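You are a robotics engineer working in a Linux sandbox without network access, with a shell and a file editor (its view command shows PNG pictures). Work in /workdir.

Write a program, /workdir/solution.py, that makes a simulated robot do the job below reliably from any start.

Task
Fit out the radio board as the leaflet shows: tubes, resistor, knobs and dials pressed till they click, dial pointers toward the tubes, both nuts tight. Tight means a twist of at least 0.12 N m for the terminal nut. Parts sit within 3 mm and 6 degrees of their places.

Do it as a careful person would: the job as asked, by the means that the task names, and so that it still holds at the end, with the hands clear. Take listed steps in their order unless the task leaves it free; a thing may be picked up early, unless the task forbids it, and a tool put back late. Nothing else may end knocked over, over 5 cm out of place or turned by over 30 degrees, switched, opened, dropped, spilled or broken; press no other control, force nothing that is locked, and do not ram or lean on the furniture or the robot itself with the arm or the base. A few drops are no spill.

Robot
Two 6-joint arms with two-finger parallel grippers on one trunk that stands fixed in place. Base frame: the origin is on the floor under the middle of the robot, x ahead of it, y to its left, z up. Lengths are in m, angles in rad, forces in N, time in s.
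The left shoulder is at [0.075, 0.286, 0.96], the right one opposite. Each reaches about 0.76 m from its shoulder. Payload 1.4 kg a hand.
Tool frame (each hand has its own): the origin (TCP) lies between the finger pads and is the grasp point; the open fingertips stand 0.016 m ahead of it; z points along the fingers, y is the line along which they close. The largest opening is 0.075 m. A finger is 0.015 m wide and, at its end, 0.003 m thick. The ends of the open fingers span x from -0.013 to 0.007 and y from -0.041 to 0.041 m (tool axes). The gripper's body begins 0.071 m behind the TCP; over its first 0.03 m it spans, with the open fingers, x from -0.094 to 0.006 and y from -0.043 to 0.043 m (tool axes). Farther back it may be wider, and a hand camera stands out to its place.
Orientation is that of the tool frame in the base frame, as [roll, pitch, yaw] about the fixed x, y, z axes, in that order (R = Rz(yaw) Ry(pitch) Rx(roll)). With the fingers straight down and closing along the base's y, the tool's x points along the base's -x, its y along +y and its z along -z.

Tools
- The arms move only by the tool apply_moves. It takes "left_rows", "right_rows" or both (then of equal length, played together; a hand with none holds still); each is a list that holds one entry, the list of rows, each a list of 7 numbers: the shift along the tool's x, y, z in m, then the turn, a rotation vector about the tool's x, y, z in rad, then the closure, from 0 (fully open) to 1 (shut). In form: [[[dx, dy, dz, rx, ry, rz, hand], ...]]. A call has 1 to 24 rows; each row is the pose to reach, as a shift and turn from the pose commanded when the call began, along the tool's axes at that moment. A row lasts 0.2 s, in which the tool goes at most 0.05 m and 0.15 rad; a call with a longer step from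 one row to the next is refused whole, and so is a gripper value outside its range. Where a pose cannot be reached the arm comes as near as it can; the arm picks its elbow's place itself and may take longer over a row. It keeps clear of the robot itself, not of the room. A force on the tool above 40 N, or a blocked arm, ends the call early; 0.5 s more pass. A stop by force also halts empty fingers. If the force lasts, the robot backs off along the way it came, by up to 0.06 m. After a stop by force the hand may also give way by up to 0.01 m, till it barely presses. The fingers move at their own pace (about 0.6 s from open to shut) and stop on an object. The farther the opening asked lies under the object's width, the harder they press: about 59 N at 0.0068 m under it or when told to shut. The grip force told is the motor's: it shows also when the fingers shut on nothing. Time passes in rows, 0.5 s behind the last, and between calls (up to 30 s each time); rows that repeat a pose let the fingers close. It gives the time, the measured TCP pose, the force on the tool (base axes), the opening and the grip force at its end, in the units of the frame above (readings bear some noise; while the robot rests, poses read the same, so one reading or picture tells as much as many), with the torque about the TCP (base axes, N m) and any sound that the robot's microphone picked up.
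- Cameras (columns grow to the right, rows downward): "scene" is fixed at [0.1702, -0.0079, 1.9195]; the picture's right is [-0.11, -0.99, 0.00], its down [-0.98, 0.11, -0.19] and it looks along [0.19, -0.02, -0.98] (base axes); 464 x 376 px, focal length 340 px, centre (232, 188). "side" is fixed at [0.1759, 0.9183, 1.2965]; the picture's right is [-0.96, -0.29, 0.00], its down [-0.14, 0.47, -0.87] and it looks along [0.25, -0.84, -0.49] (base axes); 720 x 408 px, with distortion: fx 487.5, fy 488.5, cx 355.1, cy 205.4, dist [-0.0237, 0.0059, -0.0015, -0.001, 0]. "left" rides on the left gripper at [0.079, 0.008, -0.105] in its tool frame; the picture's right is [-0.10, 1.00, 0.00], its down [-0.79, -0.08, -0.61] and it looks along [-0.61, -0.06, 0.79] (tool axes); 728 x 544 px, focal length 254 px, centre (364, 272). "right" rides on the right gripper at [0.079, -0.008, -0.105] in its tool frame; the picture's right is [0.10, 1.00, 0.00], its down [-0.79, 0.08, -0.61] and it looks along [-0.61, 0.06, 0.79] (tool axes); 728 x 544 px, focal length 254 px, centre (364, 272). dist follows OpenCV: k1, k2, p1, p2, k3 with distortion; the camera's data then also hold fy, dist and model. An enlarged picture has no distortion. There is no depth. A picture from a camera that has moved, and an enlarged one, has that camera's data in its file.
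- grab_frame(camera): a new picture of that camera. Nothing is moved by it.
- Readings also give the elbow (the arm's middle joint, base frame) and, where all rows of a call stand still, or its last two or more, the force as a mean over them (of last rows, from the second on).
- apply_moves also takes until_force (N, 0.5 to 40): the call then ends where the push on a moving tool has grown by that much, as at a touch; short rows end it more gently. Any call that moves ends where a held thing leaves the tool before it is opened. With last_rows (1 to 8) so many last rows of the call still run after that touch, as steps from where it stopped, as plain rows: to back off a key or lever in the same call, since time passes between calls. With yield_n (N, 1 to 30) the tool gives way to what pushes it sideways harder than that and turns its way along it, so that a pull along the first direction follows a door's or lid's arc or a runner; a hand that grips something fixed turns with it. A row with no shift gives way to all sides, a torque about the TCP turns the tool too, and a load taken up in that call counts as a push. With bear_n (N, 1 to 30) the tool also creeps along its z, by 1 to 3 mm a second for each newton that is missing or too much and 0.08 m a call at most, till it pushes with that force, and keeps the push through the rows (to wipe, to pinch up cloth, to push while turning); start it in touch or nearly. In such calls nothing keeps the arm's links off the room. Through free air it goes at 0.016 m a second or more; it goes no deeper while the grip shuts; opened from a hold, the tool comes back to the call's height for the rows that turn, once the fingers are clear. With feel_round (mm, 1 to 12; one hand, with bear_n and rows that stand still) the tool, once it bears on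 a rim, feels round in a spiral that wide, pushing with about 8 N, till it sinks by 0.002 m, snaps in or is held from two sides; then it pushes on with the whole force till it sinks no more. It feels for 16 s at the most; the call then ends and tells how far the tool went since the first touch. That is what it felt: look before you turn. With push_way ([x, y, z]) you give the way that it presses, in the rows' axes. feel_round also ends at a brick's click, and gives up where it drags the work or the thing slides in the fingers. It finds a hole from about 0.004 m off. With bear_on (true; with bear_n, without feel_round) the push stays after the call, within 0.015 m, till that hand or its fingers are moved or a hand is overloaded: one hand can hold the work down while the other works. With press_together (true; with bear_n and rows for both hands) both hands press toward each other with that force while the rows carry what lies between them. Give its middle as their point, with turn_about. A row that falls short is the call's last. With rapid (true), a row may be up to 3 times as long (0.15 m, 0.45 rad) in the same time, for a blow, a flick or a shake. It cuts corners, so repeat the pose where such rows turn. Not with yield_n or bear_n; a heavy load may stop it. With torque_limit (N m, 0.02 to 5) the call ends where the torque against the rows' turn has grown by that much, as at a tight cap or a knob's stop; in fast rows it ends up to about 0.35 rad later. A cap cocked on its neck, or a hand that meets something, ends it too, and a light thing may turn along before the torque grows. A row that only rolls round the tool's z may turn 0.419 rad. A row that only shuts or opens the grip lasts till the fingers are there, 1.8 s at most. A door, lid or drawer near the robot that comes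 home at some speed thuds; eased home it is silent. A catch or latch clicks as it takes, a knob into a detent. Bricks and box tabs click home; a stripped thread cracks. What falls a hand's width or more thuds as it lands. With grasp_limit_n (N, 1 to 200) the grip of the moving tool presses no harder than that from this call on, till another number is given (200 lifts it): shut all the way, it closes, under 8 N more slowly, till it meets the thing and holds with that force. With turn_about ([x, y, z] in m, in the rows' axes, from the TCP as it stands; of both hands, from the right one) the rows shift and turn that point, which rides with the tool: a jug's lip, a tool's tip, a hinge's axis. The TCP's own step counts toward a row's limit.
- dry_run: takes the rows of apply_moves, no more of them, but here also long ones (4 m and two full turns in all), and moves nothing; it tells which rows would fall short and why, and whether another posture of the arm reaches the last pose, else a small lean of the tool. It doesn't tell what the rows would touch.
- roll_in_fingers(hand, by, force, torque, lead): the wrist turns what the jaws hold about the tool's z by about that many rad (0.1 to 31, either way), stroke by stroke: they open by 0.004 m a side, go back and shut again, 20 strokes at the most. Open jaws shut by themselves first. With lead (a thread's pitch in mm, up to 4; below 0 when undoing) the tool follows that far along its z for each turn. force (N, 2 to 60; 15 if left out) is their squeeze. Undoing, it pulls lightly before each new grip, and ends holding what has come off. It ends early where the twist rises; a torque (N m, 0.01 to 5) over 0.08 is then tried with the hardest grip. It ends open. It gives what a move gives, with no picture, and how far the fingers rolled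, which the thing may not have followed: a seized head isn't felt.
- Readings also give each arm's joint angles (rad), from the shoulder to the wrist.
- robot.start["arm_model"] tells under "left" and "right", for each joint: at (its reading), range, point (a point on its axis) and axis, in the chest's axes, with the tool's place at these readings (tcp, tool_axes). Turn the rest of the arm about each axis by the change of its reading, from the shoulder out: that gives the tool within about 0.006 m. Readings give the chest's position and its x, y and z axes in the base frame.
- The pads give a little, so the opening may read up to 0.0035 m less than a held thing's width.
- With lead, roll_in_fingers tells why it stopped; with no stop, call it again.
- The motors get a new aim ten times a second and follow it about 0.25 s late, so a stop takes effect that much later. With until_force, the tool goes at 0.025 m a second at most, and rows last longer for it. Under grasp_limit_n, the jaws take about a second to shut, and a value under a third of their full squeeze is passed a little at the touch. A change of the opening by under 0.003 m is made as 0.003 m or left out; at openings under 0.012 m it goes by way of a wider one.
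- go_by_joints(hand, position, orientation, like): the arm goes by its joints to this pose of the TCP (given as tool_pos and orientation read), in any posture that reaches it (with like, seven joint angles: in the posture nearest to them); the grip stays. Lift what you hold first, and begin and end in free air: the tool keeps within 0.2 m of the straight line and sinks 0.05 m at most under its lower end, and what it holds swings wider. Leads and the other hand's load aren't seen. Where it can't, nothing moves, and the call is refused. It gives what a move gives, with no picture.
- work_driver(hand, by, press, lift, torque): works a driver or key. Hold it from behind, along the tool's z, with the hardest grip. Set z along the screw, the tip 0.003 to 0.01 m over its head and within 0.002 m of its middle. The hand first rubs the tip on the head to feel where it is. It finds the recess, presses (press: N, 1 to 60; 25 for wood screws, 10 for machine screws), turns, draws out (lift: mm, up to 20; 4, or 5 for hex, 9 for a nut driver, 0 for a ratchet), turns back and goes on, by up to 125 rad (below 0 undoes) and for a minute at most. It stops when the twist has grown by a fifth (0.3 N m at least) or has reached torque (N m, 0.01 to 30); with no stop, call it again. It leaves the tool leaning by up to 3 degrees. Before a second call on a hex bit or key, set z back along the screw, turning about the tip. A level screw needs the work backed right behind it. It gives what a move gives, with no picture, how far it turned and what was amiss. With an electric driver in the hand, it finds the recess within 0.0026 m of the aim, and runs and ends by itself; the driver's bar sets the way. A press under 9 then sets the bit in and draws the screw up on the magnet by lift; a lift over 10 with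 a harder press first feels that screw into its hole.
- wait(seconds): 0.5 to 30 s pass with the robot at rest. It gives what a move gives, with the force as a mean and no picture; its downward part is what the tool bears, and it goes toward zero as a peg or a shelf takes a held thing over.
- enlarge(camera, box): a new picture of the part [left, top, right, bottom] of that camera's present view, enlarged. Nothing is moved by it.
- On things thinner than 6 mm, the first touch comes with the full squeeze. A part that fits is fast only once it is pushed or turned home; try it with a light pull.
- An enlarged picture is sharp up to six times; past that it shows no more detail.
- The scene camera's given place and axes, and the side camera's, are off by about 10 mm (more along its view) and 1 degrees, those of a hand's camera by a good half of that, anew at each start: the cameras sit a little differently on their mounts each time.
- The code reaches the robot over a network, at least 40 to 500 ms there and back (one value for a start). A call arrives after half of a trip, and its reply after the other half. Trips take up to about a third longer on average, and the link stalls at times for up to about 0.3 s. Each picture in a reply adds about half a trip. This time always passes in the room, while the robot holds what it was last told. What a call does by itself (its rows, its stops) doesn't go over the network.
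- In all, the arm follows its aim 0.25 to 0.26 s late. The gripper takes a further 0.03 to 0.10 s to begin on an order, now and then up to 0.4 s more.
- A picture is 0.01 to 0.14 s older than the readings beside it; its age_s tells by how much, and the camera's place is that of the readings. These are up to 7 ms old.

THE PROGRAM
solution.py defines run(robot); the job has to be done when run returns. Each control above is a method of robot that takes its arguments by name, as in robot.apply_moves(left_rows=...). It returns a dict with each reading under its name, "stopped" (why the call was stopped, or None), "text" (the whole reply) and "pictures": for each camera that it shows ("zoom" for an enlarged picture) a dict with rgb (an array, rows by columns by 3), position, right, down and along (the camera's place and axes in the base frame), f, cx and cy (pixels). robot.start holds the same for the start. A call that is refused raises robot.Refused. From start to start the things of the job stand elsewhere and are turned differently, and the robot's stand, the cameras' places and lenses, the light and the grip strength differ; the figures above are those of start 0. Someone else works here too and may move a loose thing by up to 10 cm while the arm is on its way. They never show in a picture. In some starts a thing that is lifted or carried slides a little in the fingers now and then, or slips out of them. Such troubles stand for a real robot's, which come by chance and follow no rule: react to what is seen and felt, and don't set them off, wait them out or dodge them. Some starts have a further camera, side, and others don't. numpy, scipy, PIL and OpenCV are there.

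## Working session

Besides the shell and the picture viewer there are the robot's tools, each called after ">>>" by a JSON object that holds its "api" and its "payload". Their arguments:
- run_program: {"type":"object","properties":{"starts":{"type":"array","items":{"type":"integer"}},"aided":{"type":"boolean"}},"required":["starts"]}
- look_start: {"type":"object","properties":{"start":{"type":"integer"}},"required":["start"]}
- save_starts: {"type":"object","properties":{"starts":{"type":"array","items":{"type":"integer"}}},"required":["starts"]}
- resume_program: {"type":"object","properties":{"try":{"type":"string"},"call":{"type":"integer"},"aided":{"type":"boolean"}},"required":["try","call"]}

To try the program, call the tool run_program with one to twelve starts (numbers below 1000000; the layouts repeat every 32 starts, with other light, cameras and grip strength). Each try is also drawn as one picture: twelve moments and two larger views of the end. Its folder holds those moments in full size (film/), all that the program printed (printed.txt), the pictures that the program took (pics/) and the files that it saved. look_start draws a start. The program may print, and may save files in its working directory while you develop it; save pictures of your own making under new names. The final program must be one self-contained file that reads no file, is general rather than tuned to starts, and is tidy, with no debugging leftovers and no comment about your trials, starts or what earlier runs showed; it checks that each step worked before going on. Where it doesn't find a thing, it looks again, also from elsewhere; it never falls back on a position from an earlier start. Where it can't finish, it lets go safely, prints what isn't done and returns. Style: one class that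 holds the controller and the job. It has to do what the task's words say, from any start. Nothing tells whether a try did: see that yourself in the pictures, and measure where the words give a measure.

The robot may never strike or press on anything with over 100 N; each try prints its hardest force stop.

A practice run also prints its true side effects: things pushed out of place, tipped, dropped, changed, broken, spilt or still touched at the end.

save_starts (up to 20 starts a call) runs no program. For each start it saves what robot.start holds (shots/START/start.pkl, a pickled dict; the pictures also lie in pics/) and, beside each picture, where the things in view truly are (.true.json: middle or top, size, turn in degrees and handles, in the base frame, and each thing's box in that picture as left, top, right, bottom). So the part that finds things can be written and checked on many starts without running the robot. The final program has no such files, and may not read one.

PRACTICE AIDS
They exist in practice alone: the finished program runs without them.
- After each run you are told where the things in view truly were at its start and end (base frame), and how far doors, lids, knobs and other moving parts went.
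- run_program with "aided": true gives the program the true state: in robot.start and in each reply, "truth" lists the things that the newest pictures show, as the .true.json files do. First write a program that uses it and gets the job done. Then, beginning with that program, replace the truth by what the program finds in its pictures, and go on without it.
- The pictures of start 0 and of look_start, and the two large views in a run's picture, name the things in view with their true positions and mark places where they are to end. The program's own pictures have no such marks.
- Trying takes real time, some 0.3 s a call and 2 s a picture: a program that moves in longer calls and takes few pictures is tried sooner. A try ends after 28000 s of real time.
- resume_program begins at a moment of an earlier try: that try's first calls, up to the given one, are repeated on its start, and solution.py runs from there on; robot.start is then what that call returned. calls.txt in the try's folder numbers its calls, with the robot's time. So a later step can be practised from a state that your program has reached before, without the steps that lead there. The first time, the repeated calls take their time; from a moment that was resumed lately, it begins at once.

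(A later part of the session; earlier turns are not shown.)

```bash
cd /workdir; cat src/b_model.py
```

```text
# Colours are square roots of RGB. Shiny surfaces take any colour, so they have none.
BLACK, WHITE, CREAM = (0.25, 0.25, 0.25), (0.95, 0.92, 0.88), (0.9, 0.85, 0.72)
WOOD, MAHOGANY = (0.72, 0.62, 0.5), (0.55, 0.42, 0.38)
BRASS, AMBER, COPPER, YELLOW = (0.72, 0.58, 0.3), (0.82, 0.56, 0.25), (0.75, 0.45, 0.28), (0.95, 0.8, 0.3)
GREEN, RED, BLUE = (0.42, 0.65, 0.42), (0.8, 0.38, 0.36), (0.42, 0.52, 0.78)
SHINY = (np.nan,) * 3


def turned(*outline):
    """Solid of revolution from nodes (radius mm, height mm, colour up to the next node)."""
    outline = outline if outline[0][1] == outline[1][1] else ((0, *outline[0][1:]), *outline)
    nodes = np.array([node[:2] for node in outline]) * MM
    return SimpleNamespace(nodes=nodes, colours=np.array([node[2] for node in outline[:-1]]),
                           radius=nodes[:, 0].max(), height=nodes[:, 1].max())


def outer_radius(solid, heights):
    rising = solid.nodes[:solid.nodes[:, 1].argmax() + 1]
    return np.interp(heights, rising[:, 1], rising[:, 0], left=0, right=0)


def is_hidden(solid, points, eye):
    sight = points[:, None] + unit(eye - points)[:, None] * np.geomspace(0.002, 0.08, 14)[:, None]
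    return (length(sight[..., :2]) < outer_radius(solid, sight[..., 2]) - 0.3 * MM).any(1)


def solid_edges(solid, eye, backdrop, spacing=2 * MM):
    """Visible edges of a turned solid as rows of point, tangent and contrast (right minus left)."""
    nodes, colours = solid.nodes, solid.colours
    slopes = np.diff(nodes, axis=0)
    normals = unit(slopes[:, ::-1] * (1, -1))
    distance, bearing = np.hypot(eye[0], eye[1]), np.arctan2(eye[1], eye[0])
    rows = [np.zeros((0, 9))]
    for k in range(1, len(slopes)):
        radius, height = nodes[k]
        angle = np.linspace(0, 2 * np.pi, max(8, int(2 * np.pi * radius / spacing)), endpoint=False)
        below, above = normals[k - 1:k + 1] @ [distance * np.cos(angle - bearing) - radius,
                                               np.full_like(angle, eye[2] - height)] > 0
        convex = slopes[k - 1, 0] * slopes[k, 1] > slopes[k - 1, 1] * slopes[k, 0]
        painted = not np.array_equal(colours[k - 1], colours[k], equal_nan=True)
        contrast = np.where(below[:, None], colours[k - 1], backdrop) - np.where(above[:, None], colours[k], backdrop)
        tangent = np.c_[-np.sin(angle), np.cos(angle), 0 * angle]
        ring = np.c_[radius * np.cos(angle), radius * np.sin(angle), height + 0 * angle, tangent, contrast]
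        rows.append(ring[(below & above & painted) | ((below != above) & convex)])
    for k in np.flatnonzero(normals[:, 0] > 0.1):
        cosine = normals[k] @ (nodes[k] - (0, eye[2])) / (normals[k, 0] * distance + 1e-12)
        count = round(length(slopes[k]) / spacing)
        if abs(cosine) < 1 and count:
            radius, height = (nodes[k] + (np.arange(count)[:, None] + 0.5) / count * slopes[k]).T
            for side in (-1, 1):
                angle = bearing + side * np.arccos(cosine)
                out = np.array([np.cos(angle), np.sin(angle)])
                shared = np.r_[side * unit(np.r_[slopes[k, 0] * out, slopes[k, 1]]), backdrop - colours[k]]
                rows.append(np.c_[radius[:, None] * out, height, np.tile(shared, (count, 1))])
    edges = np.vstack(rows)
    return edges[~is_hidden(solid, edges[:, :3], eye)]


def outline_edges(corners, contrast, count=3):
    """Edges of a flat mark whose corners (mm) run counter-clockwise; contrast is outside minus inside."""
    corners = np.array(corners, float) * MM
    sides = np.roll(corners, -1, 0) - corners
    return np.array([np.r_[corner + side * share, unit(side), contrast] for corner, side in zip(corners, sides)
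                     for share in np.linspace(0, 1, count + 2)[1:-1] if length(side) > 2 * MM])


def carry_edges(pose, edges):
    return np.c_[carry(pose, edges[:, :3]), edges[:, 3:6] @ pose[:3, :3].T, edges[:, 6:]]


# The board. Its frame lies in the middle of its top, x along it, y toward the tubes.
TABLE = 0.74
BOARD_TOP = 0.0243
SOCKETS = [(x, 64) for x in (-140, -70, 0, 70, 140)]
COIL_PLACES = [(-105, 0), (0, 0), (105, 0)]
SHAFTS = [(-113, -70), (113, -70), (-50, -62), (50, -62)]
POSTS = [(-168, -4), (-168, -66)]
CLIPS = (159.7, -35.8)
SOCKET = turned((22.8, 0, BLACK), (22.8, 3.3, BLACK), (21.6, 4.5, BLACK), (18.7, 4.5, SHINY), (18.7, 19.7, CREAM),
                (15.3, 19.7, BLACK), (15.3, 4, BLACK))
SHAFT = turned((8.3, 0, SHINY), (8.3, 2.6, WHITE), (7.8, 3.3, WHITE), (3, 3.3, BRASS), (3, 12.9, BRASS), (1.7, 14.4, BRASS),
               (0, 14.4, BRASS))
POST = turned((8.9, 0, BLACK), (8.9, 6.5, BLACK), (8, 7.5, BLACK), (2.8, 7.5, BRASS), (2.8, 17, BRASS), (1.9, 18.6, BRASS),
              (0, 18.6, BRASS))
COIL_BASE = {colour: turned((20.7, 0, CREAM), (20.8, 7.5, CREAM), (19.2, 9.7, CREAM), (18.2, 9.7, colour),
                            (13.5, 9.7, CREAM), (0, 9.7, CREAM)) for colour in (GREEN, RED, BLUE)}
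PIN_HOLE = turned((4, 9.7, CREAM), (2.5, 9.7, BLACK), (0, 9.7, BLACK))
FIXTURES = ([(SOCKET, x, y) for x, y in SOCKETS] + [(SHAFT, x, y) for x, y in SHAFTS] + [(POST, x, y) for x, y in POSTS]
            + [(COIL_BASE[colour], x, y) for colour, (x, y) in zip((GREEN, RED, BLUE), COIL_PLACES)]
            + [(PIN_HOLE, x + pin, y) for x, y in COIL_PLACES for pin in (-8, 8)])
PRINT = np.subtract(MAHOGANY, WHITE)
POINTER_MARK = outline_edges([(0, 24.2, 0), (4, 32.8, 0), (-4, 32.8, 0)], PRINT)
TICK_MARK = outline_edges([(0.4, 26.5, 0), (0.4, 30, 0), (-0.4, 30, 0), (-0.4, 26.5, 0)], PRINT, 1)
MARKS = np.vstack([carry_edges(shift(x * MM, -62 * MM) @ turn(Z, 15 * DEG * k), TICK_MARK if k else POINTER_MARK)
                   for x in (-50, 50) for k in range(-5, 6)])


def board_edges(eye):
    return np.vstack([MARKS] + [carry_edges(shift(x * MM, y * MM), solid_edges(
        solid, eye - (x * MM, y * MM, 0), MAHOGANY, 4 * MM)) for solid, x, y in FIXTURES])


def project(view, points):
    """Picture coordinates of points; those behind the camera land far outside."""
    local = (points - view.pose[:3, 3]) @ view.pose[:3, :3]
    return local[..., :2] / np.maximum(local[..., 2:], 1e-4) * view.focal + view.centre - 0.5


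def eye_in(view, pose):
    return (invert(pose) @ view.pose[:, 3])[:3]


def sample(image, pixels):
    pixels = np.clip(pixels, -9, 9999).astype(np.float32)
    return cv2.remap(image, pixels[..., 0], pixels[..., 1], cv2.INTER_LINEAR)


def blur(image, sigma):
    return cv2.GaussianBlur(image, (0, 0), sigma)


def blurred(view, sigma):
    """The view's image, smoothed by about so many pixels."""
    level = round(2 * np.log2(max(sigma, 0.7)))
    if level not in view.smoothed:
        view.smoothed[level] = blur(view.image, 2 ** (level / 2))
    return view.smoothed[level]


def hide(view, points):
    """Mark what the hull of these points covers in the view as not to be used."""
    if ((points - view.pose[:3, 3]) @ view.pose[:3, 2]).min() > 0.005:
        hull = cv2.convexHull(np.clip(project(view, points), -2e4, 2e4).astype(np.int32))
        cv2.fillConvexPoly(view.clear, hull, 0)
        cv2.polylines(view.clear, [hull], True, 0, int(view.focal / 40))


def find_edges(view, edges, pose, reach):
    """Look across each edge for steps in colour; rows of gradient, noise, three offsets and their strengths."""
    rays = edges[:, :3] - eye_in(view, pose)
    across = unit(np.cross(rays, edges[:, 3:6]))
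    middle = project(view, carry(pose, edges[:, :3]))
    stride = (project(view, carry(pose, edges[:, :3] + across * 1e-4)) - middle) * 1e4
    usable = sample(view.clear, middle[None])[0] == 255 if len(edges) else np.zeros(0, bool)
    if not usable.any():
        return np.zeros((0, 13))
    edges, across, middle, stride = edges[usable], across[usable], middle[usable], stride[usable]
    pixel = 1 / length(stride)
    reach = np.maximum(reach, 1.5 * pixel)
    step = np.maximum(reach / 12, 0.5 * pixel)
    offsets = step[:, None] * np.arange(-18, 19)
    profile = sample(blurred(view, np.median(step / pixel)), middle[:, None] + offsets[..., None] * stride[:, None])
    change = (profile[:, 4:] - profile[:, :-4]) * max(0.6 / profile.mean(), 1)
    expected = (change * unit(np.nan_to_num(edges[:, None, 6:]))).sum(-1)
    response = np.where(np.isnan(edges[:, 6:7]), length(change), expected)
    before, here, after = response[:, :-2], response[:, 1:-1], response[:, 2:]
    bend = np.minimum(before + after - 2 * here, -1e-9)
    offsets = offsets[:, 3:-3] + step[:, None] * np.clip(0.5 * (before - after) / bend, -1, 1)
    strength = np.maximum(here, 0) ** 2 * ((here >= before) & (here > after) & (abs(offsets) < 1.3 * reach[:, None]))
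    strength = strength / (strength + 0.05 ** 2 + 0.15 * strength.sum(1, keepdims=True)) * 1.2
    best = np.arange(len(edges))[:, None], np.argsort(-strength, 1)[:, :3]
    noise = np.hypot(np.hypot(0.15 * MM, 0.4 * pixel), 0.4 * step)
    return np.c_[across, np.cross(edges[:, :3], across), noise, offsets[best], strength[best]]


def fit_edges(views, edges_for, pose, information, reaches, slack=0.0):
    """Move a model onto its edges in the views, held near the first pose by the prior information.

    Many trial moves are refined side by side. Gives the best one's pose, the share
    of its edges that were found, their number and what they tell.
    """
    first = pose
    for reach in np.multiply(reaches, MM):
        found = np.vstack([find_edges(view, edges_for(eye_in(view, pose)), pose, reach) for view in views])
        gradient, noise, offsets, strengths = found[:, :6], np.hypot(found[:, 6], slack), found[:, 7:10], found[:, 10:]
        products = (gradient[:, :, None] * gradient[:, None]).reshape(-1, 36)
        moved = to_step(invert(first) @ pose)
        spread = np.linalg.inv(information + gradient.T @ gradient / (len(found) + 1) / (0.3 * reach) ** 2)
        steps = TRIALS @ np.linalg.cholesky(spread).T
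        for share in (0.4, 0.25, 0.15, 0.1, 0.1, 0.1):
            misses = (offsets - (steps @ gradient.T)[..., None]) / np.maximum(share * reach, 1.5 * noise)[:, None]
            agreement = strengths / (1 + misses ** 2) ** 2
            weights = agreement / (2 * noise[:, None]) ** 2
            told = (weights.sum(-1) @ products).reshape(-1, 6, 6)
            pull = (weights * offsets).sum(-1) @ gradient - information @ moved
            steps = np.linalg.solve(told + information, pull[..., None])[..., 0]
        counts = (strengths * np.exp(-0.5 * misses ** 2)).max(-1).sum(-1)
        best = np.argmax(counts - 2 * (((moved + steps) @ information) * (moved + steps)).sum(-1))
        pose = pose @ to_pose(steps[best])
    return SimpleNamespace(pose=pose, share=counts[best] / max(len(found), 10), count=counts[best], information=told[best])


TRIALS = np.random.default_rng(0).normal(size=(24, 6)) * np.linspace(0, 1, 24)[:, None] ** 0.3


def certainty(*spreads):
    """Information matrix from the spreads of three shifts (mm) and three turns (degrees)."""
    return np.diag(1 / (np.array(spreads) * np.repeat([MM, DEG], 3)) ** 2)


# Maps of the table seen from above: rows run along x, columns along y.
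CELL = 2.5 * MM
MAP_X, MAP_Y = np.meshgrid(np.arange(0.12, 0.88, CELL), np.arange(-0.72, 0.72, CELL), indexing="ij")
MAP = np.stack([MAP_X, MAP_Y, np.full_like(MAP_X, TABLE)], -1)


def map_pixels(view, height):
    return project(view, MAP + (0, 0, height - TABLE))


def match(terms_at, yaws, allowed, count):
    """Scores and poses on the table, best first, at which maps are high at given offsets (map, x, y)."""
    best, turns = np.zeros(MAP_X.shape), np.zeros(MAP_X.shape)
    for yaw in yaws:
        terms = terms_at(yaw)
        offsets = np.round(carry(turn(Z, yaw), np.array([(x, y, 0) for _, x, y in terms])) / CELL).astype(int)
        score = sum(np.roll(term[0], -offset[:2], (0, 1)) for term, offset in zip(terms, offsets)) / len(terms)
        turns[score > best], best = yaw, np.maximum(best, score)
    best, matches = best * allowed, []
    for _ in range(count):
        at = np.unravel_index(best.argmax(), best.shape)
        matches.append((best[at], shift(*MAP[at]) @ turn(Z, turns[at])))
        best[length(MAP - MAP[at]) < 0.025] = 0
    return matches


def spot_board(view):
    """Likely board poses, best first: where dark sockets, pale coil bases and washers lie in their pattern."""
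    grey = np.log(view.image.mean(-1))
    patterns = []
    for places, radius, height, sign in ((SOCKETS, 15, 14, -1), (COIL_PLACES, 20, 10, 1), (SHAFTS, 8, 3, 1)):
        pixels = map_pixels(view, TABLE + BOARD_TOP + height * MM)
        above, cells = sample(grey, pixels), radius * MM / CELL
        blob = sign * (blur(above, 0.5 * cells) - blur(above, 1.1 * cells))
        slope = np.hypot(*np.gradient(blur(above, 0.8 * cells))) * cells
        evidence = np.clip((blob - slope) / 0.06, 0, 1) * (sample(view.clear, pixels) == 255)
        patterns += [(blur(cv2.dilate(evidence, np.ones((5, 5))), 1.5), x * MM, y * MM) for x, y in places]
    matches = []
    for yaw in np.arange(0, 360, 2) * DEG:
        score = 0
        for evidence, x, y in patterns:
            offset = np.round((turn(Z, yaw) @ (x, y, 0, 1))[:2] / CELL).astype(int)
            score = score + np.roll(evidence, -offset, (0, 1))
        at = np.unravel_index(score.argmax(), score.shape)
        matches.append((score[at], shift(MAP_X[at], MAP_Y[at], TABLE + BOARD_TOP) @ turn(Z, yaw)))
    return [pose for _, pose in sorted(matches, key=lambda match: -match[0])[:6]]


def search_board(view, guesses):
    """Fit the board from rough guesses, shaking them a little until one fit is convincing."""
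    shakes = np.random.default_rng(0).normal(size=(8, 6)) * np.repeat([4 * MM, 2.5 * DEG], 3) * (1, 1, 2, 1, 1, 0.3)
    best = None
    for shake in [np.zeros(6), *shakes]:
        for guess in guesses:
            fit = fit_edges([view], board_edges, guess @ to_pose(shake), certainty(15, 15, 15, 3, 3, 3),
                            (9, 7, 5, 4, 3, 2, 1.5, 1))
            if best is None or fit.count > best.count:
                best = fit
            if best.share > 0.48 and best.count > 60:
                return best
    return best if best.share > 0.38 and best.count > 60 else None


def tool_pose(hand, angles, errors):
    """True tool pose of an arm with these errors at these motor angles."""
    bent = angles + errors[:6] + errors[6:12] * weight_torques(angles)
    return foot_pose(hand, errors) @ chain(bent)[-1]


def foot_pose(hand, errors):
    return shift(0.06, 0.3 * SIDE[hand], 0.96) @ to_pose(errors[12:18])


def camera_mount(hand, errors):
    return MOUNT[hand] @ to_pose(errors[18:24])


NO_ERRORS = np.zeros(24)


def block(pose, half_x, half_y, bottom, top, radius=0.0):
    """Obstacle: an upright box in the pose's frame, widened by a radius; a cylinder where the box is thin."""
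    return invert(pose @ shift(z=(bottom + top) / 2)), np.array([half_x, half_y, (top - bottom) / 2]), radius


def distance_to(obstacles, points):
    """Distance from each point to the table or the nearest obstacle; those far from it are left out."""
    flat = points.reshape(-1, 3)
    columns, nearest = np.ascontiguousarray(flat.T, np.float32), flat[:, 2] - TABLE
    for inverse, half, radius in obstacles:
        centre = -inverse[:3, 3] @ inverse[:3, :3]
        reach = half @ abs(inverse[:3, :3]) + radius + 0.05
        near = np.flatnonzero(columns[2] < np.float32(centre[2] + reach[2]))
        for axis in (Y, X):
            near = near[abs(columns[axis, near] - centre[axis]) < reach[axis]]
        if len(near):
            x, y, z = abs(inverse[:3, :3] @ columns[:, near] + inverse[:3, 3:]) - half[:, None]
            side = np.hypot(np.maximum(x, 0), np.maximum(y, 0)) + np.minimum(np.maximum(x, y), 0) - radius
            outside = np.hypot(np.maximum(side, 0), np.maximum(z, 0))
            nearest[near] = np.minimum(nearest[near], outside + np.minimum(np.maximum(side, z), 0))
    return nearest.reshape(points.shape[:-1])


# Balls that cover a finger (x, z, radius) and the rest of the hand (x, y, z, radius).
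FINGER_BALLS = np.array([
    (4.5, 14.5, 1.6), (-5.5, 14.5, 1.6), (4, 8, 2.2), (-12, 7, 2.2), (3, 0, 3), (-7, 0, 3), (-19, 0, 3), (2, -9, 4),
    (-12, -11, 4), (-28, -9, 4), (1, -20, 5.5), (-19, -23, 6), (-38, -19, 5), (-1, -33, 8), (-30, -36, 8),
    (-52, -31, 6), (-4, -51, 11), (-25, -52, 11), (-48, -50, 11), (-70, -48, 10), (-91, -55, 10)]) * MM
HAND_BALLS = np.array(
    [(x, y, -75, 18) for x in (-80, -44, -8) for y in (-32, 0, 32)] + [(-44, 0, z, 34) for z in (-105, -135, -166)]
    + [(-84, 0, -100, 18), (0, 0, -113, 12), (28, 0, -114, 12), (56, 0, -115, 14), (88, 0, -117, 23)]) * MM
LINK_BALLS = {3: np.array([(0, 0, 0, 42), (-55, 0, 74, 38), (-55, 0, 35, 32)]) * MM,
              2: np.array([(-60, 0, 185, 34), (-60, 0, 125, 34)]) * MM}


def hand_balls(width):
    x, z, radius = FINGER_BALLS.T
    return np.vstack([np.c_[x, side * (width / 2 + radius), z, radius] for side in (-1, 1)] + [HAND_BALLS])


def place_block(pose, item):
    return item[0] @ invert(pose), item[1], item[2]


def peg(x, y, radius, top, bottom=0):
    return block(shift(x * MM, y * MM), 0, 0, bottom * MM, top * MM, radius * MM)


CLIP_BLOCKS = [block(shift((CLIPS[0] + x) * MM, (CLIPS[1] + y) * MM), 2.9 * MM, half * MM, 0, top * MM)
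               for x in (-17, 17) for y, half, top in ((-6.8, 1.4, 13.2), (6.8, 1.4, 13.2), (0, 8, 7.5))]
BOARD_BLOCKS = ([block(shift(), 0.19, 0.1, -BOARD_TOP, 0)] + CLIP_BLOCKS
                + [peg(x, y, 20, 20) for x, y in SOCKETS] + [peg(x, y, 21.5, 10) for x, y in COIL_PLACES]
                + [peg(x, y, 3, 14.5) for x, y in SHAFTS] + [peg(x, y, 3, 18.6) for x, y in POSTS]
                + [peg(x, y, 9, 7.5) for x, y in POSTS])


# The parts. Their frames lie in the middle of their feet, z along their axes.
def kind(name, solid, bands, grip, looks, rests, extras=(), marks=np.zeros((0, 9)), period=0.0):
    """A kind of part, covered by bands and held by its grip band; each is radius, bottom and top in mm.

    Extras are further solids with their x in mm. The period is the turn after which it looks the same.
    """
    balls = [(0, 0, height, radius) for radius, bottom, top in bands for height in
             np.linspace(bottom + min(radius, top - bottom) / 2, top - min(radius, top - bottom) / 2, 3)]
    return SimpleNamespace(name=name, solid=solid, extras=extras, marks=marks, period=period, grip=np.array(grip) * MM,
                           looks=looks, rests=rests,
                           blocks=[peg(0, 0, radius, top, bottom) for radius, bottom, top in bands],
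                           balls=np.array(balls) * MM, height=bands[-1][2] * MM, radius=max(bands)[0] * MM)


def lying(middle, radius, tilt=90):
    """Rest pose of a part on its side, this far along its axis over the origin."""
    return shift(z=radius * MM) @ turn(Y, tilt * DEG) @ shift(z=-middle * MM)


UPRIGHT, IN_RACK, ANY_GREY = shift(), shift(z=5 * MM), "dark grey pale"


def tube(name, colour, tints):
    return kind(name, turned((14.3, 0, BLACK), (15, 0.8, BLACK), (15, 25, BLACK), (14.2, 25, colour), (19.1, 55, colour),
                             (19.1, 71, colour), (12.5, 84.5, colour), (6, 88.7, colour), (0, 90, colour)),
                [(15, 0, 30), (19.2, 30, 90)], (19.1, 55, 71),
                [(8, "dark grey"), (18, "dark grey"), (40, tints), (58, tints), (76, tints)], [lying(45, 18.2, 86), UPRIGHT, IN_RACK])


def coil(name, colour):
    return kind(name, turned((14.6, 9, BLACK), (14.6, 15.2, colour), (15, 15.8, colour), (15, 48.4, colour),
                             (14.6, 48.9, BLACK), (14.6, 54.6, BLACK), (13.2, 56, BLACK), (11.6, 56, colour), (0, 56, colour)),
                [(10, 0, 9), (15, 9, 56)], (15, 20, 54), [(along, name.split()[0]) for along in (23, 32, 41)],
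                [UPRIGHT, lying(32, 15)], [(PIN, -8), (PIN, 8)], period=np.pi)


PIN = turned((1, 0, SHINY), (2, 1.8, SHINY), (2, 9, SHINY))
DIAL_MARKS = np.vstack([
    outline_edges([(0, 13, 24.3), (-4.7, -7.2, 24.3), (4.7, -7.2, 24.3)], np.subtract(BLACK, WHITE), 10),
    outline_edges([(0.6, 16, 6.8), (0.6, 23, 3.4), (-0.6, 23, 3.4), (-0.6, 16, 6.8)], np.subtract(BLACK, WHITE))])
# The kinds that are easiest to tell come first.
KINDS = {k.name: k for k in (
    coil("green coil", GREEN), coil("red coil", RED), coil("blue coil", BLUE), tube("amber tube", AMBER, "amber"),
    kind("can", turned((24.5, 0, COPPER), (24.3, 63.5, COPPER), (23.7, 65.3, COPPER), (22, 66, COPPER), (0, 66, COPPER)),
         [(24.5, 0, 66)], (24.5, 15, 63), [(8, "copper"), (30, "copper amber"), (60, "copper amber pale grey")], [UPRIGHT]),
    kind("dial", turned((24, 0, BLACK), (24, 2.5, BLACK), (14.7, 7, BLACK), (14.7, 21.5, BLACK), (14, 23.3, BLACK),
                        (12.2, 24, BLACK), (0, 24, BLACK)), [(24, 0, 4), (19, 0, 6), (14.7, 6, 24)], (15, 8, 22),
         [(9, "dark grey")], [UPRIGHT], marks=DIAL_MARKS, period=2 * np.pi),
    tube("silvered tube", SHINY, ANY_GREY),
    kind("knob", turned((12.45, 0, CREAM), (12.4, 17, CREAM), (11.4, 18.8, CREAM), (9.7, 19.5, CREAM), (0, 19.5, CREAM)),
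         [(12.5, 0, 19.5)], (12.5, 2, 17.5), [(9, "pale grey"), (17, "pale grey")], [UPRIGHT]),
    kind("nut", turned((7.8, 0, BRASS), (7.8, 4.5, BRASS), (11.3, 4.5, BRASS), (11.3, 12, BRASS), (10.6, 13, BRASS),
                       (3.3, 13, BLACK), (3.3, 0, BLACK)), [(11.5, 0, 13)], (11.4, 4.5, 13),
         [(9, "yellow amber pale grey")], [UPRIGHT]),
    kind("resistor", turned((5, 0, SHINY), (5, 7.2, YELLOW), (5, 36.8, SHINY), (5, 44, SHINY), (0, 44, SHINY)),
         [(5, 0, 44)], (5, 10, 34), [(3, ANY_GREY), (12, "yellow"), (22, "yellow"), (32, "yellow"), (41, ANY_GREY)],
         [lying(22, 5)]))}


def telling_edges(kind_of_part, eye):
    """Visible edges that tell how a part is spun about its axis."""
    edges = np.vstack([kind_of_part.marks] + [carry_edges(shift(x * MM), solid_edges(
        solid, eye - (x * MM, 0, 0), np.array(SHINY), 0.75 * MM)) for solid, x in kind_of_part.extras])
    return edges[~is_hidden(kind_of_part.solid, edges[:, :3], eye)]


def part_edges(kind_of_part, eye):
    return np.vstack([solid_edges(kind_of_part.solid, eye, np.array(SHINY), 1.5 * MM), telling_edges(kind_of_part, eye)])


def find_spin(view, kind_of_part, pose):
    """By how much the spin at which a part's pins or marks show best beats any other, and the pose so spun."""
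    spins = np.arange(-kind_of_part.period / 2, kind_of_part.period / 2, 3 * DEG)
    scores = np.zeros(len(spins))
    for k, spun in enumerate(pose @ turn(Z, spins)):
        found = find_edges(view, telling_edges(kind_of_part, eye_in(view, spun)), spun, 0.6 * MM)
        near = np.exp(-0.5 * (found[:, 7:10] / (2 * found[:, 6:7])) ** 2)
        scores[k] = ((found[:, 10:] * near).max(1) - 0.2).sum()
    best = scores.argmax()
    apart = abs(wrap(spins - spins[best], kind_of_part.period)) > 25 * DEG
    return scores[best] - max(scores[apart].max(), 0), pose @ turn(Z, spins[best])


# The flat face of a finger: rows (a, b, c) of a x + b z < c.
PAD = np.array([(1, 0, 5 * MM), (0, 1, 15 * MM), (0, -1, 8 * MM), (-1, 0, 12 * MM), (-0.65, 0.76, 15.5 * MM)])


def to_grasps(kind_of_part, values):
    """Tool poses in a part's frame that close across its axis, and how much of its grip band lies on the pads.

    Values run from 0 to 1: the height in the band, the heading, the lean and the place on the pad.
    """
    _, bottom, top = kind_of_part.grip
    height, heading, lean, x, z = np.moveaxis(values, -1, 0)
    grasps = (shift(z=bottom + height * (top - bottom)) @ pointing(2 * np.pi * heading, 5.4 * lean - 2.7)
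              @ shift((6 - 10 * x) * MM, 0, (4 - 18 * z) * MM))
    band = carry(invert(grasps), np.linspace((0, 0, bottom), (0, 0, top), 24))
    return grasps, (band[..., ::2] @ PAD[:, :2].T < PAD[:, 2]).all(-1).mean(-1) * (top - bottom)


def jaws(kind_of_part, gap):
    """Opening that leaves this gap on each side of a part."""
    return min(2 * (kind_of_part.grip[0] + gap), OPENING)


def corners_of(kind_of_part, pose, margin=0.0):
    reach = kind_of_part.radius + margin
    return carry(pose, np.array(grid((-reach, reach), (-reach, reach), (-margin, kind_of_part.height + margin))).T)


def middle_of(kind_of_part, pose):
    return (pose @ (0, 0, kind_of_part.height / 2, 1))[..., :3]


def blocks_of(kind_of_part, pose):
    return [place_block(pose, item) for item in kind_of_part.blocks]


def square_round(point, half):
    return point + np.array(grid((-half, half), (-half, half), (0,))).T


def fit_part(view, kind_of_part, pose, information, reaches, slack=0.0):
    fit = fit_edges([view], lambda eye: part_edges(kind_of_part, eye), pose, information, reaches, slack)
    fit.pose = settle_spin(kind_of_part, fit.pose, pose)
    return fit


def reframe(information, pose):
    """Information about moves in an outer frame, restated for moves of a frame at this pose in it."""
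    rotation = pose[:3, :3]
    change = np.block([[rotation, np.cross(pose[:3, 3], rotation.T).T], [np.zeros((3, 3)), rotation]])
    return change.T @ information @ change


def resting(kind_of_part, pose, across, up, tilt, yaw):
    """Prior for a part on a level top, from spreads (mm, degrees) about its middle in the room's axes."""
    return reframe(certainty(across, across, up, tilt, tilt, yaw), shift(*-middle_of(kind_of_part, pose)) @ pose)


def block_points(item):
    """Points whose hull is a round obstacle."""
    inverse, half, radius = item
    angle, z = grid(np.arange(12) * np.pi / 6, (-half[2], half[2]))
    return carry(invert(inverse), np.c_[radius * np.cos(angle), radius * np.sin(angle), z])


def settle_spin(kind_of_part, pose, like):
    """The same pose, with a round part spun about its axis to be most like another."""
    return pose if kind_of_part.period else pose @ turn(Z, -heading_of(invert(like) @ pose))


def place(name, x, y, z, entry, snaps=False, unguided=None, above=0, pose=shift()):
    """Where a part belongs (mm); it meets its mount so much higher, and may have to start from farther above.

    Most mounts guide their part once it has entered. An unguided part is lowered by sight to the given height.
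    """
    return SimpleNamespace(kind=KINDS[name], seat=shift(x * MM, y * MM, z * MM) @ pose, entry=entry * MM, snaps=snaps,
                           guided=unguided is None, lowered=(entry - 2 if unguided is None else unguided) * MM,
                           headroom=(max(entry, above) + 12) * MM)


ON_ITS_SIDE = turn(Y, np.pi / 2) @ shift(z=-KINDS["resistor"].height / 2)
PLACES = ([place("silvered tube", *SOCKETS[k], 5.7, 14, snaps=True) for k in (0, 1, 2, 4)]
          + [place("amber tube", *SOCKETS[3], 5.7, 14, snaps=True)]
          + [place(colour + " coil", *spot, 1.2, 8.7) for colour, spot in zip(("green", "red", "blue"), COIL_PLACES)]
          + [place("can", *COIL_PLACES[k], 0, 9.7, unguided=-1, above=57) for k in (0, 2)]
          + [place("resistor", *CLIPS, 12.5, 5, snaps=True, unguided=3, pose=ON_ITS_SIDE)]
          + [place("nut", *spot, 13.2, 5.4) for spot in POSTS]
          + [place(name, *spot, 3.8, 10.6, snaps=True) for name, spot in zip(("knob", "knob", "dial", "dial"), SHAFTS)])
THREAD, PITCH, TWIST, NOTCHES = 6 * MM, 1 * MM, 0.2, 48
GAP, BACK_OFF, HOVER, LIFT = 6 * MM, 45 * MM, 6 * MM, 30 * MM
PLATFORM = block(shift(-0.1, 0), 0.26, 0.5, 0, 0.885)
# Tool places (x, y to the arm's side, heading, lean) that overlook the table, and the part of the picture to take.
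OUTLOOKS = ((0.28, 0.14, -0.3, 0), (0.45, 0.06, -0.45, 0.4), (0.53, 0.26, -0.1, 0.42), (0.48, 0.32, 0.7, 0.3),
            (0.45, 0.3, 0, 0.15), (0.33, 0.33, 0.9, 0.05), (0.3, 0.3, 0.1, -0.1))
WIDE = (110, 0, 618, 380)


def centred(grasp):
    """The grasp once the fingers have drawn the part's axis into the plane between them."""
    held = invert(grasp)
    axis, foot = held[:3, 2], held[:3, 3]
    level = unit(axis * (1, 0, 1))
    middle = foot - axis * (foot @ axis)
    return invert(shift(*middle * (1, 0, 1)) @ to_pose(np.r_[0, 0, 0, np.cross(axis, level)]) @ shift(*-middle) @ held)
```

```bash
cd /workdir; cat src/b_search.py src/c_control.py
```

```text
# Searching the table. Tints are differences from the wood in brightness, red over green and blue over green.
TINT = np.float32([(0.12, 0.12, 0.12), (1, -1, 0), (0, -1, 1)])
TINTS = {"dark": (-0.16, -0.08, 0.1), "grey": (0, -0.09, 0.11), "pale": (0.1, -0.08, 0.06),
         "green": (-0.07, -0.42, -0.13), "red": (-0.09, 0.45, 0.04), "blue": (-0.05, -0.24, 0.38),
         "copper": (-0.12, 0.32, -0.4), "amber": (0.02, 0.12, -0.26), "yellow": (0, -0.02, -0.25)}
RACKS = ((125, 195, 14), (52, 185, 10), (36, 56, 12))
LEAFLET = turn(Y, 30 * DEG) @ shift(0.2), 0.2, 0.212, 0, 0.3


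def overhead(views, height, feature):
    """Mean over the views of a feature of their colours, mapped at a height over the table."""
    total, weights = 0, 0.3
    for view in views:
        pixels = map_pixels(view, TABLE + height)
        nearness = np.float32(0.4 / length(MAP - view.pose[:3, 3])) ** 3
        weight = nearness * (cv2.erode(sample(view.clear, pixels), np.ones((5, 5))) == 255)
        total = total + weight * feature(view, np.log(sample(blurred(view, 0.7), pixels) + 1e-3))
        weights = weights + weight
    return total / weights


def slopes(views, height, channels, faint):
    """Map of the way, as a complex number, in which a mix of the colour channels rises."""
    def feature(_, colours):
        along, across = np.gradient(blur(colours @ np.float32(channels), 0.8))
        return (along + 1j * across) / np.sqrt(along ** 2 + across ** 2 + faint ** 2)
    return overhead(views, height, feature)


def spot_outline(slope, edges, yaws, allowed):
    """Pose on the table at which the slope rises most clearly across all these edges, and how clearly."""
    inward = 1j * (edges[:, 3] + 1j * edges[:, 4])

    def terms_at(yaw):
        rises = {way: (slope * np.complex64(np.exp(-1j * yaw) / way)).real for way in set(inward)}
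        return [(rises[way], *edge[:2]) for way, edge in zip(inward, edges)]
    return match(terms_at, np.multiply(yaws, DEG), allowed, 1)[0]


def spot_furniture(views, board):
    """Obstacles for the wall and the leaflet, those for the racks, and a map of the table's top."""
    def straight(span):
        return outline_edges([(0, span / 2, 0), (0, -span / 2, 0)], SHINY, 40)[:40]

    ground, raised = (slopes(views, height, (0, 0.5, 0.5), 0.02) for height in (0, 0.01))
    square = np.arange(-3, 3.1, 0.5)
    _, front = spot_outline(ground, straight(1000), square, (abs(MAP_Y - 0.07) < CELL) & (MAP_X < board[0, 3]))
    _, wall = spot_outline(slopes(views, 0, (-1, 0, 1), 0.01), straight(450), square - 90,
                           (abs(MAP_X - 0.6) < CELL) & (MAP_Y < -0.4))
    _, leaflet = spot_outline(ground, straight(420), range(-25, 25), MAP_X > board[0, 3] + 0.1)
    blocks = [block(wall @ shift(0.495), 0.5, 1, 0, 1), block(leaflet @ LEAFLET[0], *LEAFLET[1:])]
    table = (carry(invert(front), MAP)[..., 0] > 0) & (MAP_X < 0.83)
    for width, span, height in RACKS:
        free = table & (room_on_map(blocks + [place_block(board, BOARD_BLOCKS[0])]) > 0.4 * width * MM)
        corners = np.array([(1, 1, 0), (-1, 1, 0), (-1, -1, 0), (1, -1, 0)]) * (width / 2, span / 2, 0)
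        clarity, rack = spot_outline(raised, outline_edges(corners, SHINY, 6), range(-90, 90, 3), free)
        if clarity > 0.5:
            blocks.append(block(rack, width / 2 * MM, span / 2 * MM, 0, height * MM))
    return blocks[:2], blocks[2:], table


def gap_to(blocks, points):
    """Distance from points to these obstacles alone, up to 0.05."""
    return distance_to([place_block(shift(z=0.05), item) for item in blocks], points + (0, 0, 0.05))


def room_on_map(blocks):
    return gap_to(blocks, MAP + (0, 0, 5 * MM))


def wood_map(view, table, blocks):
    """The tint of the bare table around each cell in this view, and its usual tint."""
    spots = MAP[::2, ::2]
    pixels = project(view, spots)
    bare = table[::2, ::2] & (sample(view.clear, pixels) == 255)
    for share in (0.01, 0.05, 0.15, 0.4):
        bare &= distance_to(blocks, spots + share * (view.pose[:3, 3] - spots)) > 0
    tints = np.log(sample(view.image, pixels) + 1e-3) @ TINT.T
    # A chequer fills the rest: it leaves a median alone.
    chequer = 255 * (np.indices(bare.shape).sum(0) % 2)[..., None]
    coded = np.where(bare[..., None], np.clip(tints * 250 + 128, 0, 255), chequer).astype(np.uint8)
    median = np.float32(cv2.medianBlur(coded, 25))
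    known = np.float32((median % 255 > 0).all(-1)) + 1e-6
    wood = (blur(median * known[..., None], 2) / blur(known, 2)[..., None] - 127.5) / 250
    return cv2.resize(wood, MAP_X.shape[::-1]), np.median(tints[bare], 0) if bare.any() else 0.0


def tint_maps(views, height):
    """For each tint, a map of how much the views agree that it is there at this height."""
    known = np.float32(list(TINTS.values()))

    def feature(view, colours):
        tints = colours @ TINT.T - view.wood
        # Glare pales the wood, and with it the difference in hue between wood and part.
        paled = (view.usual - view.wood) * np.float32((0, 1, 1))
        along = (tints @ known.T + (tints * paled).sum(-1, keepdims=True)) / np.sqrt(
            (known ** 2).sum(1) + 2 * paled @ known.T + (paled ** 2).sum(-1, keepdims=True) + 1e-6)
        alike = np.maximum(along, 0) / np.sqrt((tints ** 2).sum(-1, keepdims=True) + 0.035 ** 2)
        too_blue = np.clip((tints[..., 2:] - known[:, 2]) / 0.06 - 1.2, 0, 1) * (known[:, 2] > 0.05) * (known[:, 2] < 0.2)
        return np.moveaxis(np.float32(alike ** 8 * (1 - too_blue)), -1, 0)
    return dict(zip(TINTS, overhead(views, height, feature)))


def spot_parts(maps, kind_of_part, rest, room, count):
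    """Likely places of a part that rests in this way, judged by its tints alone: scores and poses to try."""
    terms, cells, bare = [], kind_of_part.radius / CELL, np.float32(room > 10 * MM)
    for along, names in kind_of_part.looks:
        x, y, z, _ = rest @ (0, 0, along * MM, 1)
        level = maps[min(maps, key=lambda height: abs(height - z))]
        inside, around = np.minimum(sum(level[name] for name in names.split()), 1), np.minimum(sum(level.values()), 1)
        around = blur(around * bare, 1.8 * cells) / (blur(bare, 1.8 * cells) + 0.05)
        terms.append((blur(inside * bare, 0.45 * cells) - 0.6 * around, x, y))
    yaws = [0.0] if is_upright(rest) else np.arange(0, 360, 10) * DEG
    ends = np.linspace(0, 2 * np.pi, 1 if is_upright(rest) else 8 if kind_of_part.extras else 2, endpoint=False)
    return [(score, pose @ turn(Z, ends) @ rest)
            for score, pose in match(lambda _: terms, yaws, room > 0.6 * kind_of_part.radius, count) if score > 0.02]


def check_part(views, kind_of_part, pose):
    """Fit a part's outline in the views that show it best: the share of its edges that were found, and its pose."""
    corners = corners_of(kind_of_part, pose)
    views = sorted((view for view in views if (sample(view.clear, project(view, corners)[None]) == 255).sum() > 4),
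                   key=lambda view: length(eye_in(view, pose)) / view.focal)[:3]
    share = 0.0
    for spread, reaches in ((10, (14, 9, 5, 3)), (5, (8, 4, 2))):
        if views:
            prior = resting(kind_of_part, pose, spread, 0.3, 0.2, 1.5 * spread)
            fits = [fit_edges([view], lambda eye: solid_edges(kind_of_part.solid, eye, np.array(SHINY), 1.5 * MM),
                              pose, prior, reaches, 0.5 * MM) for view in views]
            steps = [to_step(invert(pose) @ settle_spin(kind_of_part, fit.pose, pose)) for fit in fits]
            shares = np.array([fit.share for fit in fits])
            pose, share = pose @ to_pose(np.average(steps, 0, shares ** 6 + 1e-12)), shares.mean()
        if share < 0.3:
            break
    return share, pose


def search_parts(views, maps, kind_of_part, table, taken, doubt, count, least):
    """The most convincing poses of so many parts of a kind, or of fewer if no more have the least merit."""
    doubtful, chosen, taken = [], [], list(taken)

    def choose(pose):
        if (gap_to(taken, carry(pose, kind_of_part.balls[:, :3])) > 0.6 * kind_of_part.balls[:, 3]).all():
            chosen.append(pose)
            taken.extend(blocks_of(kind_of_part, pose))

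    for rest in kind_of_part.rests:
        for score, guesses in spot_parts(maps, kind_of_part, rest, room_on_map(taken) * table, 4 * count + 14):
            if len(chosen) < count:
                share, pose = max((check_part(views, kind_of_part, guess) for guess in guesses), key=first_of)
                merit = share + min(score, 0.3) - doubt.flat[length(MAP - pose[:3, 3]).argmin()]
                doubtful.append((merit, pose))
                if merit > 0.95:
                    choose(pose)
    for merit, pose in sorted(doubtful, key=first_of, reverse=True):
        if merit > least:
            choose(pose)
    return chosen[:count]


class Failed(Exception):
    """A step did not work out."""


class Stopped(Failed):
    """The robot ended a move early."""


class RadioBuilder:
    """Controller of both arms and the job they do."""

    def __init__(self, robot):
        self.robot = robot
        self.reply = robot.start
        self.random = np.random.default_rng(0)
        self.arms = {hand: SimpleNamespace(
            errors=NO_ERRORS, target=self.angles(hand), aim=None, sense=np.zeros(6), told_offsets=[],
            push=0.0, width=OPENING, held=None, grasp=None) for hand in SIDE}
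        self.sounds = []
        self.sightings = []
        self.board_history = []
        self.parts = [SimpleNamespace(kind=spot.kind, place=spot, pose=None, last_seen=None, seated=False, done=False)
                      for spot in PLACES]
        self.walls, self.racks, self.planned = [], [], []
        self.table = self.doubt = None

    # Kinematics

    @property
    def board(self):
        x, y, yaw = self.board_history[-1]
        return shift(x, y, TABLE + BOARD_TOP) @ turn(Z, yaw)

    def angles(self, hand):
        q, mirror = self.reply[hand + "_joint angles"], -SIDE[hand]
        return np.array([mirror * q[0], q[1], q[3], q[4], mirror * (q[5] - np.pi / 2), mirror * q[6]])

    def tool(self, hand, angles=None):
        return tool_pose(hand, self.angles(hand) if angles is None else angles, self.arms[hand].errors)

    def solve(self, hand, pose):
        """Motor angles that truly bring the tool to the pose; NaN where it is out of reach."""
        errors = self.arms[hand].errors
        angles = solve_chain(invert(foot_pose(hand, errors)) @ pose) - errors[:6]
        angles = angles - errors[6:12] * weight_torques(angles)
        return np.where(((angles > LOWEST) & (angles < HIGHEST)).all(-1)[..., None], angles, np.nan)

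    # Motion

    def reset_aim(self, hand):
        """Give the arm a known command again; rows are relative to it."""
        arm = self.arms[hand]
        pose = tool_pose(hand, arm.target, NO_ERRORS)
        self.reply = self.robot.go_by_joints(hand=hand, position=pose[:3, 3].tolist(),
                                             orientation=Rotation.from_matrix(pose[:3, :3]).as_euler("xyz").tolist())
        arm.aim, arm.sense, arm.push = arm.target, np.zeros(6), 0.0

    def send(self, hand, aims, **options):
        """Command these motor angles one after the other, in rows that the robot takes."""
        arm = self.arms[hand]
        if arm.aim is None:
            self.reset_aim(hand)
        rows = [arm.aim]
        for aim in aims:
            poses = chain(np.linspace(rows[-1], aim, 11))[-1]
            steps = 10 * to_step(invert(poses[:-1]) @ poses[1:])
            sweep = max(length(steps[:, :3]).max() / 0.048, length(steps[:, 3:]).max() / 0.145,
                        abs((aim - rows[-1]) / JOINT_STEP).max())
            share = np.linspace(0, 1, 2 + (sweep > 1) * int(1.35 * sweep))[1:, None]
            rows += list(rows[-1] + (aim - rows[-1]) * (share + share ** 2 * (3 - 2 * share) * 2) / 3)
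        for first in range(1, len(rows), 24):
            steps = to_step(invert(chain(arm.aim)[-1]) @ chain(np.array(rows[first:first + 24]))[-1])
            closure = np.full(len(steps), np.clip(1 - arm.width / OPENING, 0, 1))
            self.reply = self.robot.apply_moves(**{hand + "_rows": [np.c_[steps, closure].tolist()]}, **options)
            arm.aim = rows[first + len(steps) - 1]
            self.sounds.append(self.reply.get("heard"))
            if self.reply["stopped"]:
                arm.aim, arm.target, arm.push = None, self.angles(hand), 0.0
                raise Stopped(self.reply["stopped"])

    def play(self, hand, path, push=0.0, **options):
        """Follow motor angles, leading each joint by its friction; the torques of push build up on the way."""
        arm, aims = self.arms[hand], []
        if arm.aim is None:
            self.reset_aim(hand)
        for target, share in zip(path, np.linspace(0, 1, len(path) + 1)[1:]):
            arm.sense = np.clip(arm.sense + (target - arm.target) / (0.1 * DEG), -1, 1)
            arm.target = target
            aims.append(target + FRICTION_LAG * arm.sense + (arm.push + share * (push - arm.push)) / STIFFNESS)
        arm.push = push
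        self.send(hand, aims, **options)

    def ease_in(self, hand, pose, onward):
        """Creep up to a pose as if on the way onward, so that friction holds each joint back alike every time."""
        arm = self.arms[hand]
        angles, farther = self.line(hand, pose, pose)[-1], self.line(hand, pose, onward)[-1]
        arm.target, arm.sense, arm.push = angles, np.where(farther - angles > -0.03 * DEG, 1.0, -1.0), 0.0
        self.send(hand, [angles + arm.sense * (FRICTION_LAG - share * RUN_UP) for share in (1, 1, 0.6, 0.35, 0.18, 0.07, 0)])

    def line(self, hand, start, end, spacing=8 * MM):
        """Motor angles along a straight move of the tool."""
        step = to_step(invert(start) @ end)
        count = int(max(length(step[:3]) / spacing, length(step[3:]) / 0.1)) + 1
        path = self.solve(hand, start @ to_pose(np.linspace(0, 1, count + 1)[1:, None] * step))
        if np.isnan(path).any():
            raise Failed("the way leads out of reach")
        return path

    # Looking

    def camera(self, hand, angles=None):
        return self.tool(hand, angles) @ camera_mount(hand, self.arms[hand].errors)

    def look(self, hand, points=None, box=None):
        """A view from a hand's camera, enlarged to just hold the given points."""
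        arm, lens = self.arms[hand], self.robot.start["pictures"][hand]
        size = np.array(lens["rgb"].shape[1::-1])
        if points is not None:
            whole = SimpleNamespace(pose=self.camera(hand), focal=lens["f"], centre=np.array([lens["cx"], lens["cy"]]))
            pixels = np.clip(project(whole, points), 0, size)
            span = size * np.clip((np.ptp(pixels, axis=0) / size).max(), 1 / 6, 1)
            corner = np.clip((pixels.min(0) + pixels.max(0) - span) / 2, 0, size - span)
            box = np.r_[corner, corner + span]
        if box is None:
            picture = self.robot.grab_frame(camera=hand)["pictures"][hand]
        else:
            picture = self.robot.enlarge(camera=hand, box=np.round(box, 2).tolist())["pictures"]["zoom"]
        told = shift(*picture["position"])
        told[:3, :3] = Rotation.from_matrix(np.array([picture[key] for key in ("right", "down", "along")]).T).as_matrix()
        # The told camera pose gives steadier motor angles than their readings, but for an offset.
        told = told @ invert(MOUNT[hand])
        arm.told_offsets.append((told - tool_pose(hand, self.angles(hand), NO_ERRORS))[:3, 3])
        angles = solve_chain(invert(foot_pose(hand, NO_ERRORS)) @ shift(*-np.mean(arm.told_offsets[-20:], 0)) @ told)
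        angles = self.angles(hand) if np.isnan(angles).any() else angles
        view = SimpleNamespace(hand=hand, angles=angles, pose=self.camera(hand, angles), focal=picture["f"],
                               centre=np.array([picture["cx"], picture["cy"]]),
                               image=np.sqrt(picture["rgb"].astype(np.float32) / 255 + 0.01),
                               clear=np.zeros(picture["rgb"].shape[:2], np.uint8), smoothed={})
        view.clear[3:-3, 3:-3] = 255
        return view

    def hide_hand(self, view):
        for corners in finger_corners(self.reply[view.hand + "_width"]) + [BODY]:
            hide(view, carry(self.tool(view.hand, view.angles), corners))
        return view

    # Calibration

    def remember_board(self, view, fit):
        """Keep a sighting of the board, weighed by what its edges tell and by the joints' play."""
        nudged = self.camera(view.hand, view.angles + np.eye(6) * 0.08 * DEG)
        play = to_step(invert(fit.pose) @ view.pose @ invert(nudged) @ fit.pose)
        spread = (np.linalg.inv(fit.information + certainty(50, 50, 50, 20, 20, 20)) + play.T @ play
                  + np.linalg.inv(certainty(0.2, 0.2, 0.2, 0.04, 0.04, 0.04)))
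        self.sightings.append((view.hand, view.angles, invert(fit.pose) @ view.pose,
                               np.linalg.inv(np.linalg.cholesky(spread)), len(self.board_history) - 1))

    def calibrate(self):
        """Fit both arms' errors and the board's places to all sightings."""
        groups = {hand: [np.array(column) for column in zip(*[s[1:] for s in self.sightings if s[0] == hand])]
                  for hand in SIDE}

        def misfit(values):
            scaled, places = values[:48].reshape(2, 24), values[48:].reshape(-1, 3)
            boards = shift(places[:, 0], places[:, 1], TABLE + BOARD_TOP) @ turn(Z, places[:, 2])
            misses = [scaled.ravel()]
            for hand, errors in zip(SIDE, scaled * ARM_SPREAD):
                if groups[hand]:
                    angles, seen, weight, place = groups[hand]
                    cameras = tool_pose(hand, angles, errors) @ camera_mount(hand, errors)
                    misses.append((weight @ to_step(seen @ invert(cameras) @ boards[place])[..., None]).ravel())
            return np.concatenate(misses)

        guess = np.concatenate([arm.errors / ARM_SPREAD for arm in self.arms.values()] + self.board_history)
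        values = least_squares(misfit, guess, loss="soft_l1", f_scale=2.5, x_scale="jac", ftol=1e-4).x
        for arm, scaled in zip(self.arms.values(), values[:48].reshape(2, 24)):
            arm.errors = scaled * ARM_SPREAD
        self.board_history = list(values[48:].reshape(-1, 3))

    def sight_board(self, hand, points=None, box=None):
        """Look for the board and use what is seen for the calibration."""
        view = self.hide_hand(self.look(hand, points, box))
        fit = search_board(view, ([self.board] if self.board_history else []) + spot_board(view)[:3])
        note('sight', hand, fit and (fit.share, fit.count))
        if fit:
            self.board_history = self.board_history or [np.r_[fit.pose[:2, 3], heading_of(fit.pose)]]
            self.remember_board(view, fit)
            self.calibrate()
        return fit

    def calibration_poses(self, hand, count):
        """Very different postures, high over the table, that all see the board."""
        draw, many = self.random.uniform, 4000
        x, y = self.board[0, 3] + draw(-0.2, 0.08, many), self.board[1, 3] + draw(-0.25, 0.25, many)
        tools = shift(x, y, draw(0.9, 0.99, many)) @ pointing(
            outward(hand, x, y) + draw(-1.2, 1.2, many), draw(-0.1, 0.9, many), draw(-1.8, 1.8, many))
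        angles = self.solve(hand, tools)
        marks = carry(invert(tools @ MOUNT[hand]) @ self.board, np.array([(u, v, 10) for _, u, v in FIXTURES]) * MM)
        across, down = abs(marks[..., 0] / marks[..., 2]), marks[..., 1] / marks[..., 2]
        seen = (across < 1.3) & (down > -1) & (down < np.minimum(0.35, 2 * across - 0.2)) & (length(marks) < 0.33)
        high = carry(tools, hand_balls(0)[:, :3])[..., 2].min(1) > 0.875
        angles = angles[((seen & (marks[..., 2] > 0)).mean(1) > 0.7) & high & (x > 0.27) & (x < 0.55)
                        & (abs(y) < 0.26) & (angles[:, 2] > 0.6) & ~np.isnan(angles).any(1)]
        chosen = [self.arms[hand].target]
        for limit in [1.0] + [np.inf] * (count - 1):
            novelty = length((angles[:, None] - np.array(chosen)) * (2, 1.5, 1, 1, 1, 0.7)).min(1)
            chosen.append(angles[np.argmax(novelty * (novelty < limit))])
        return chosen[1:]

    def calibrate_arm(self, hand):
        side = SIDE[hand]
        for x, y, heading in ((0.36, 0.08, -0.2), (0.3, 0.0, -0.3), (0.38, 0.14, -0.6), (0.3, 0.16, 0.0)):
            self.play(hand, [self.solve(hand, shift(x, y * side, 0.98) @ pointing(heading * side, 0.12))])
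            if self.sight_board(hand, box=(80, 0, 648, 424)):
                break
        else:
            raise Failed("the board is not to be seen")
        for angles in self.calibration_poses(hand, 6):
            self.play(hand, [angles])
            self.sight_board(hand, carry(self.board, np.array(grid((-0.17, 0.17), (-0.09, 0.09), (0,))).T))
        self.play(hand, [PARKED])
```

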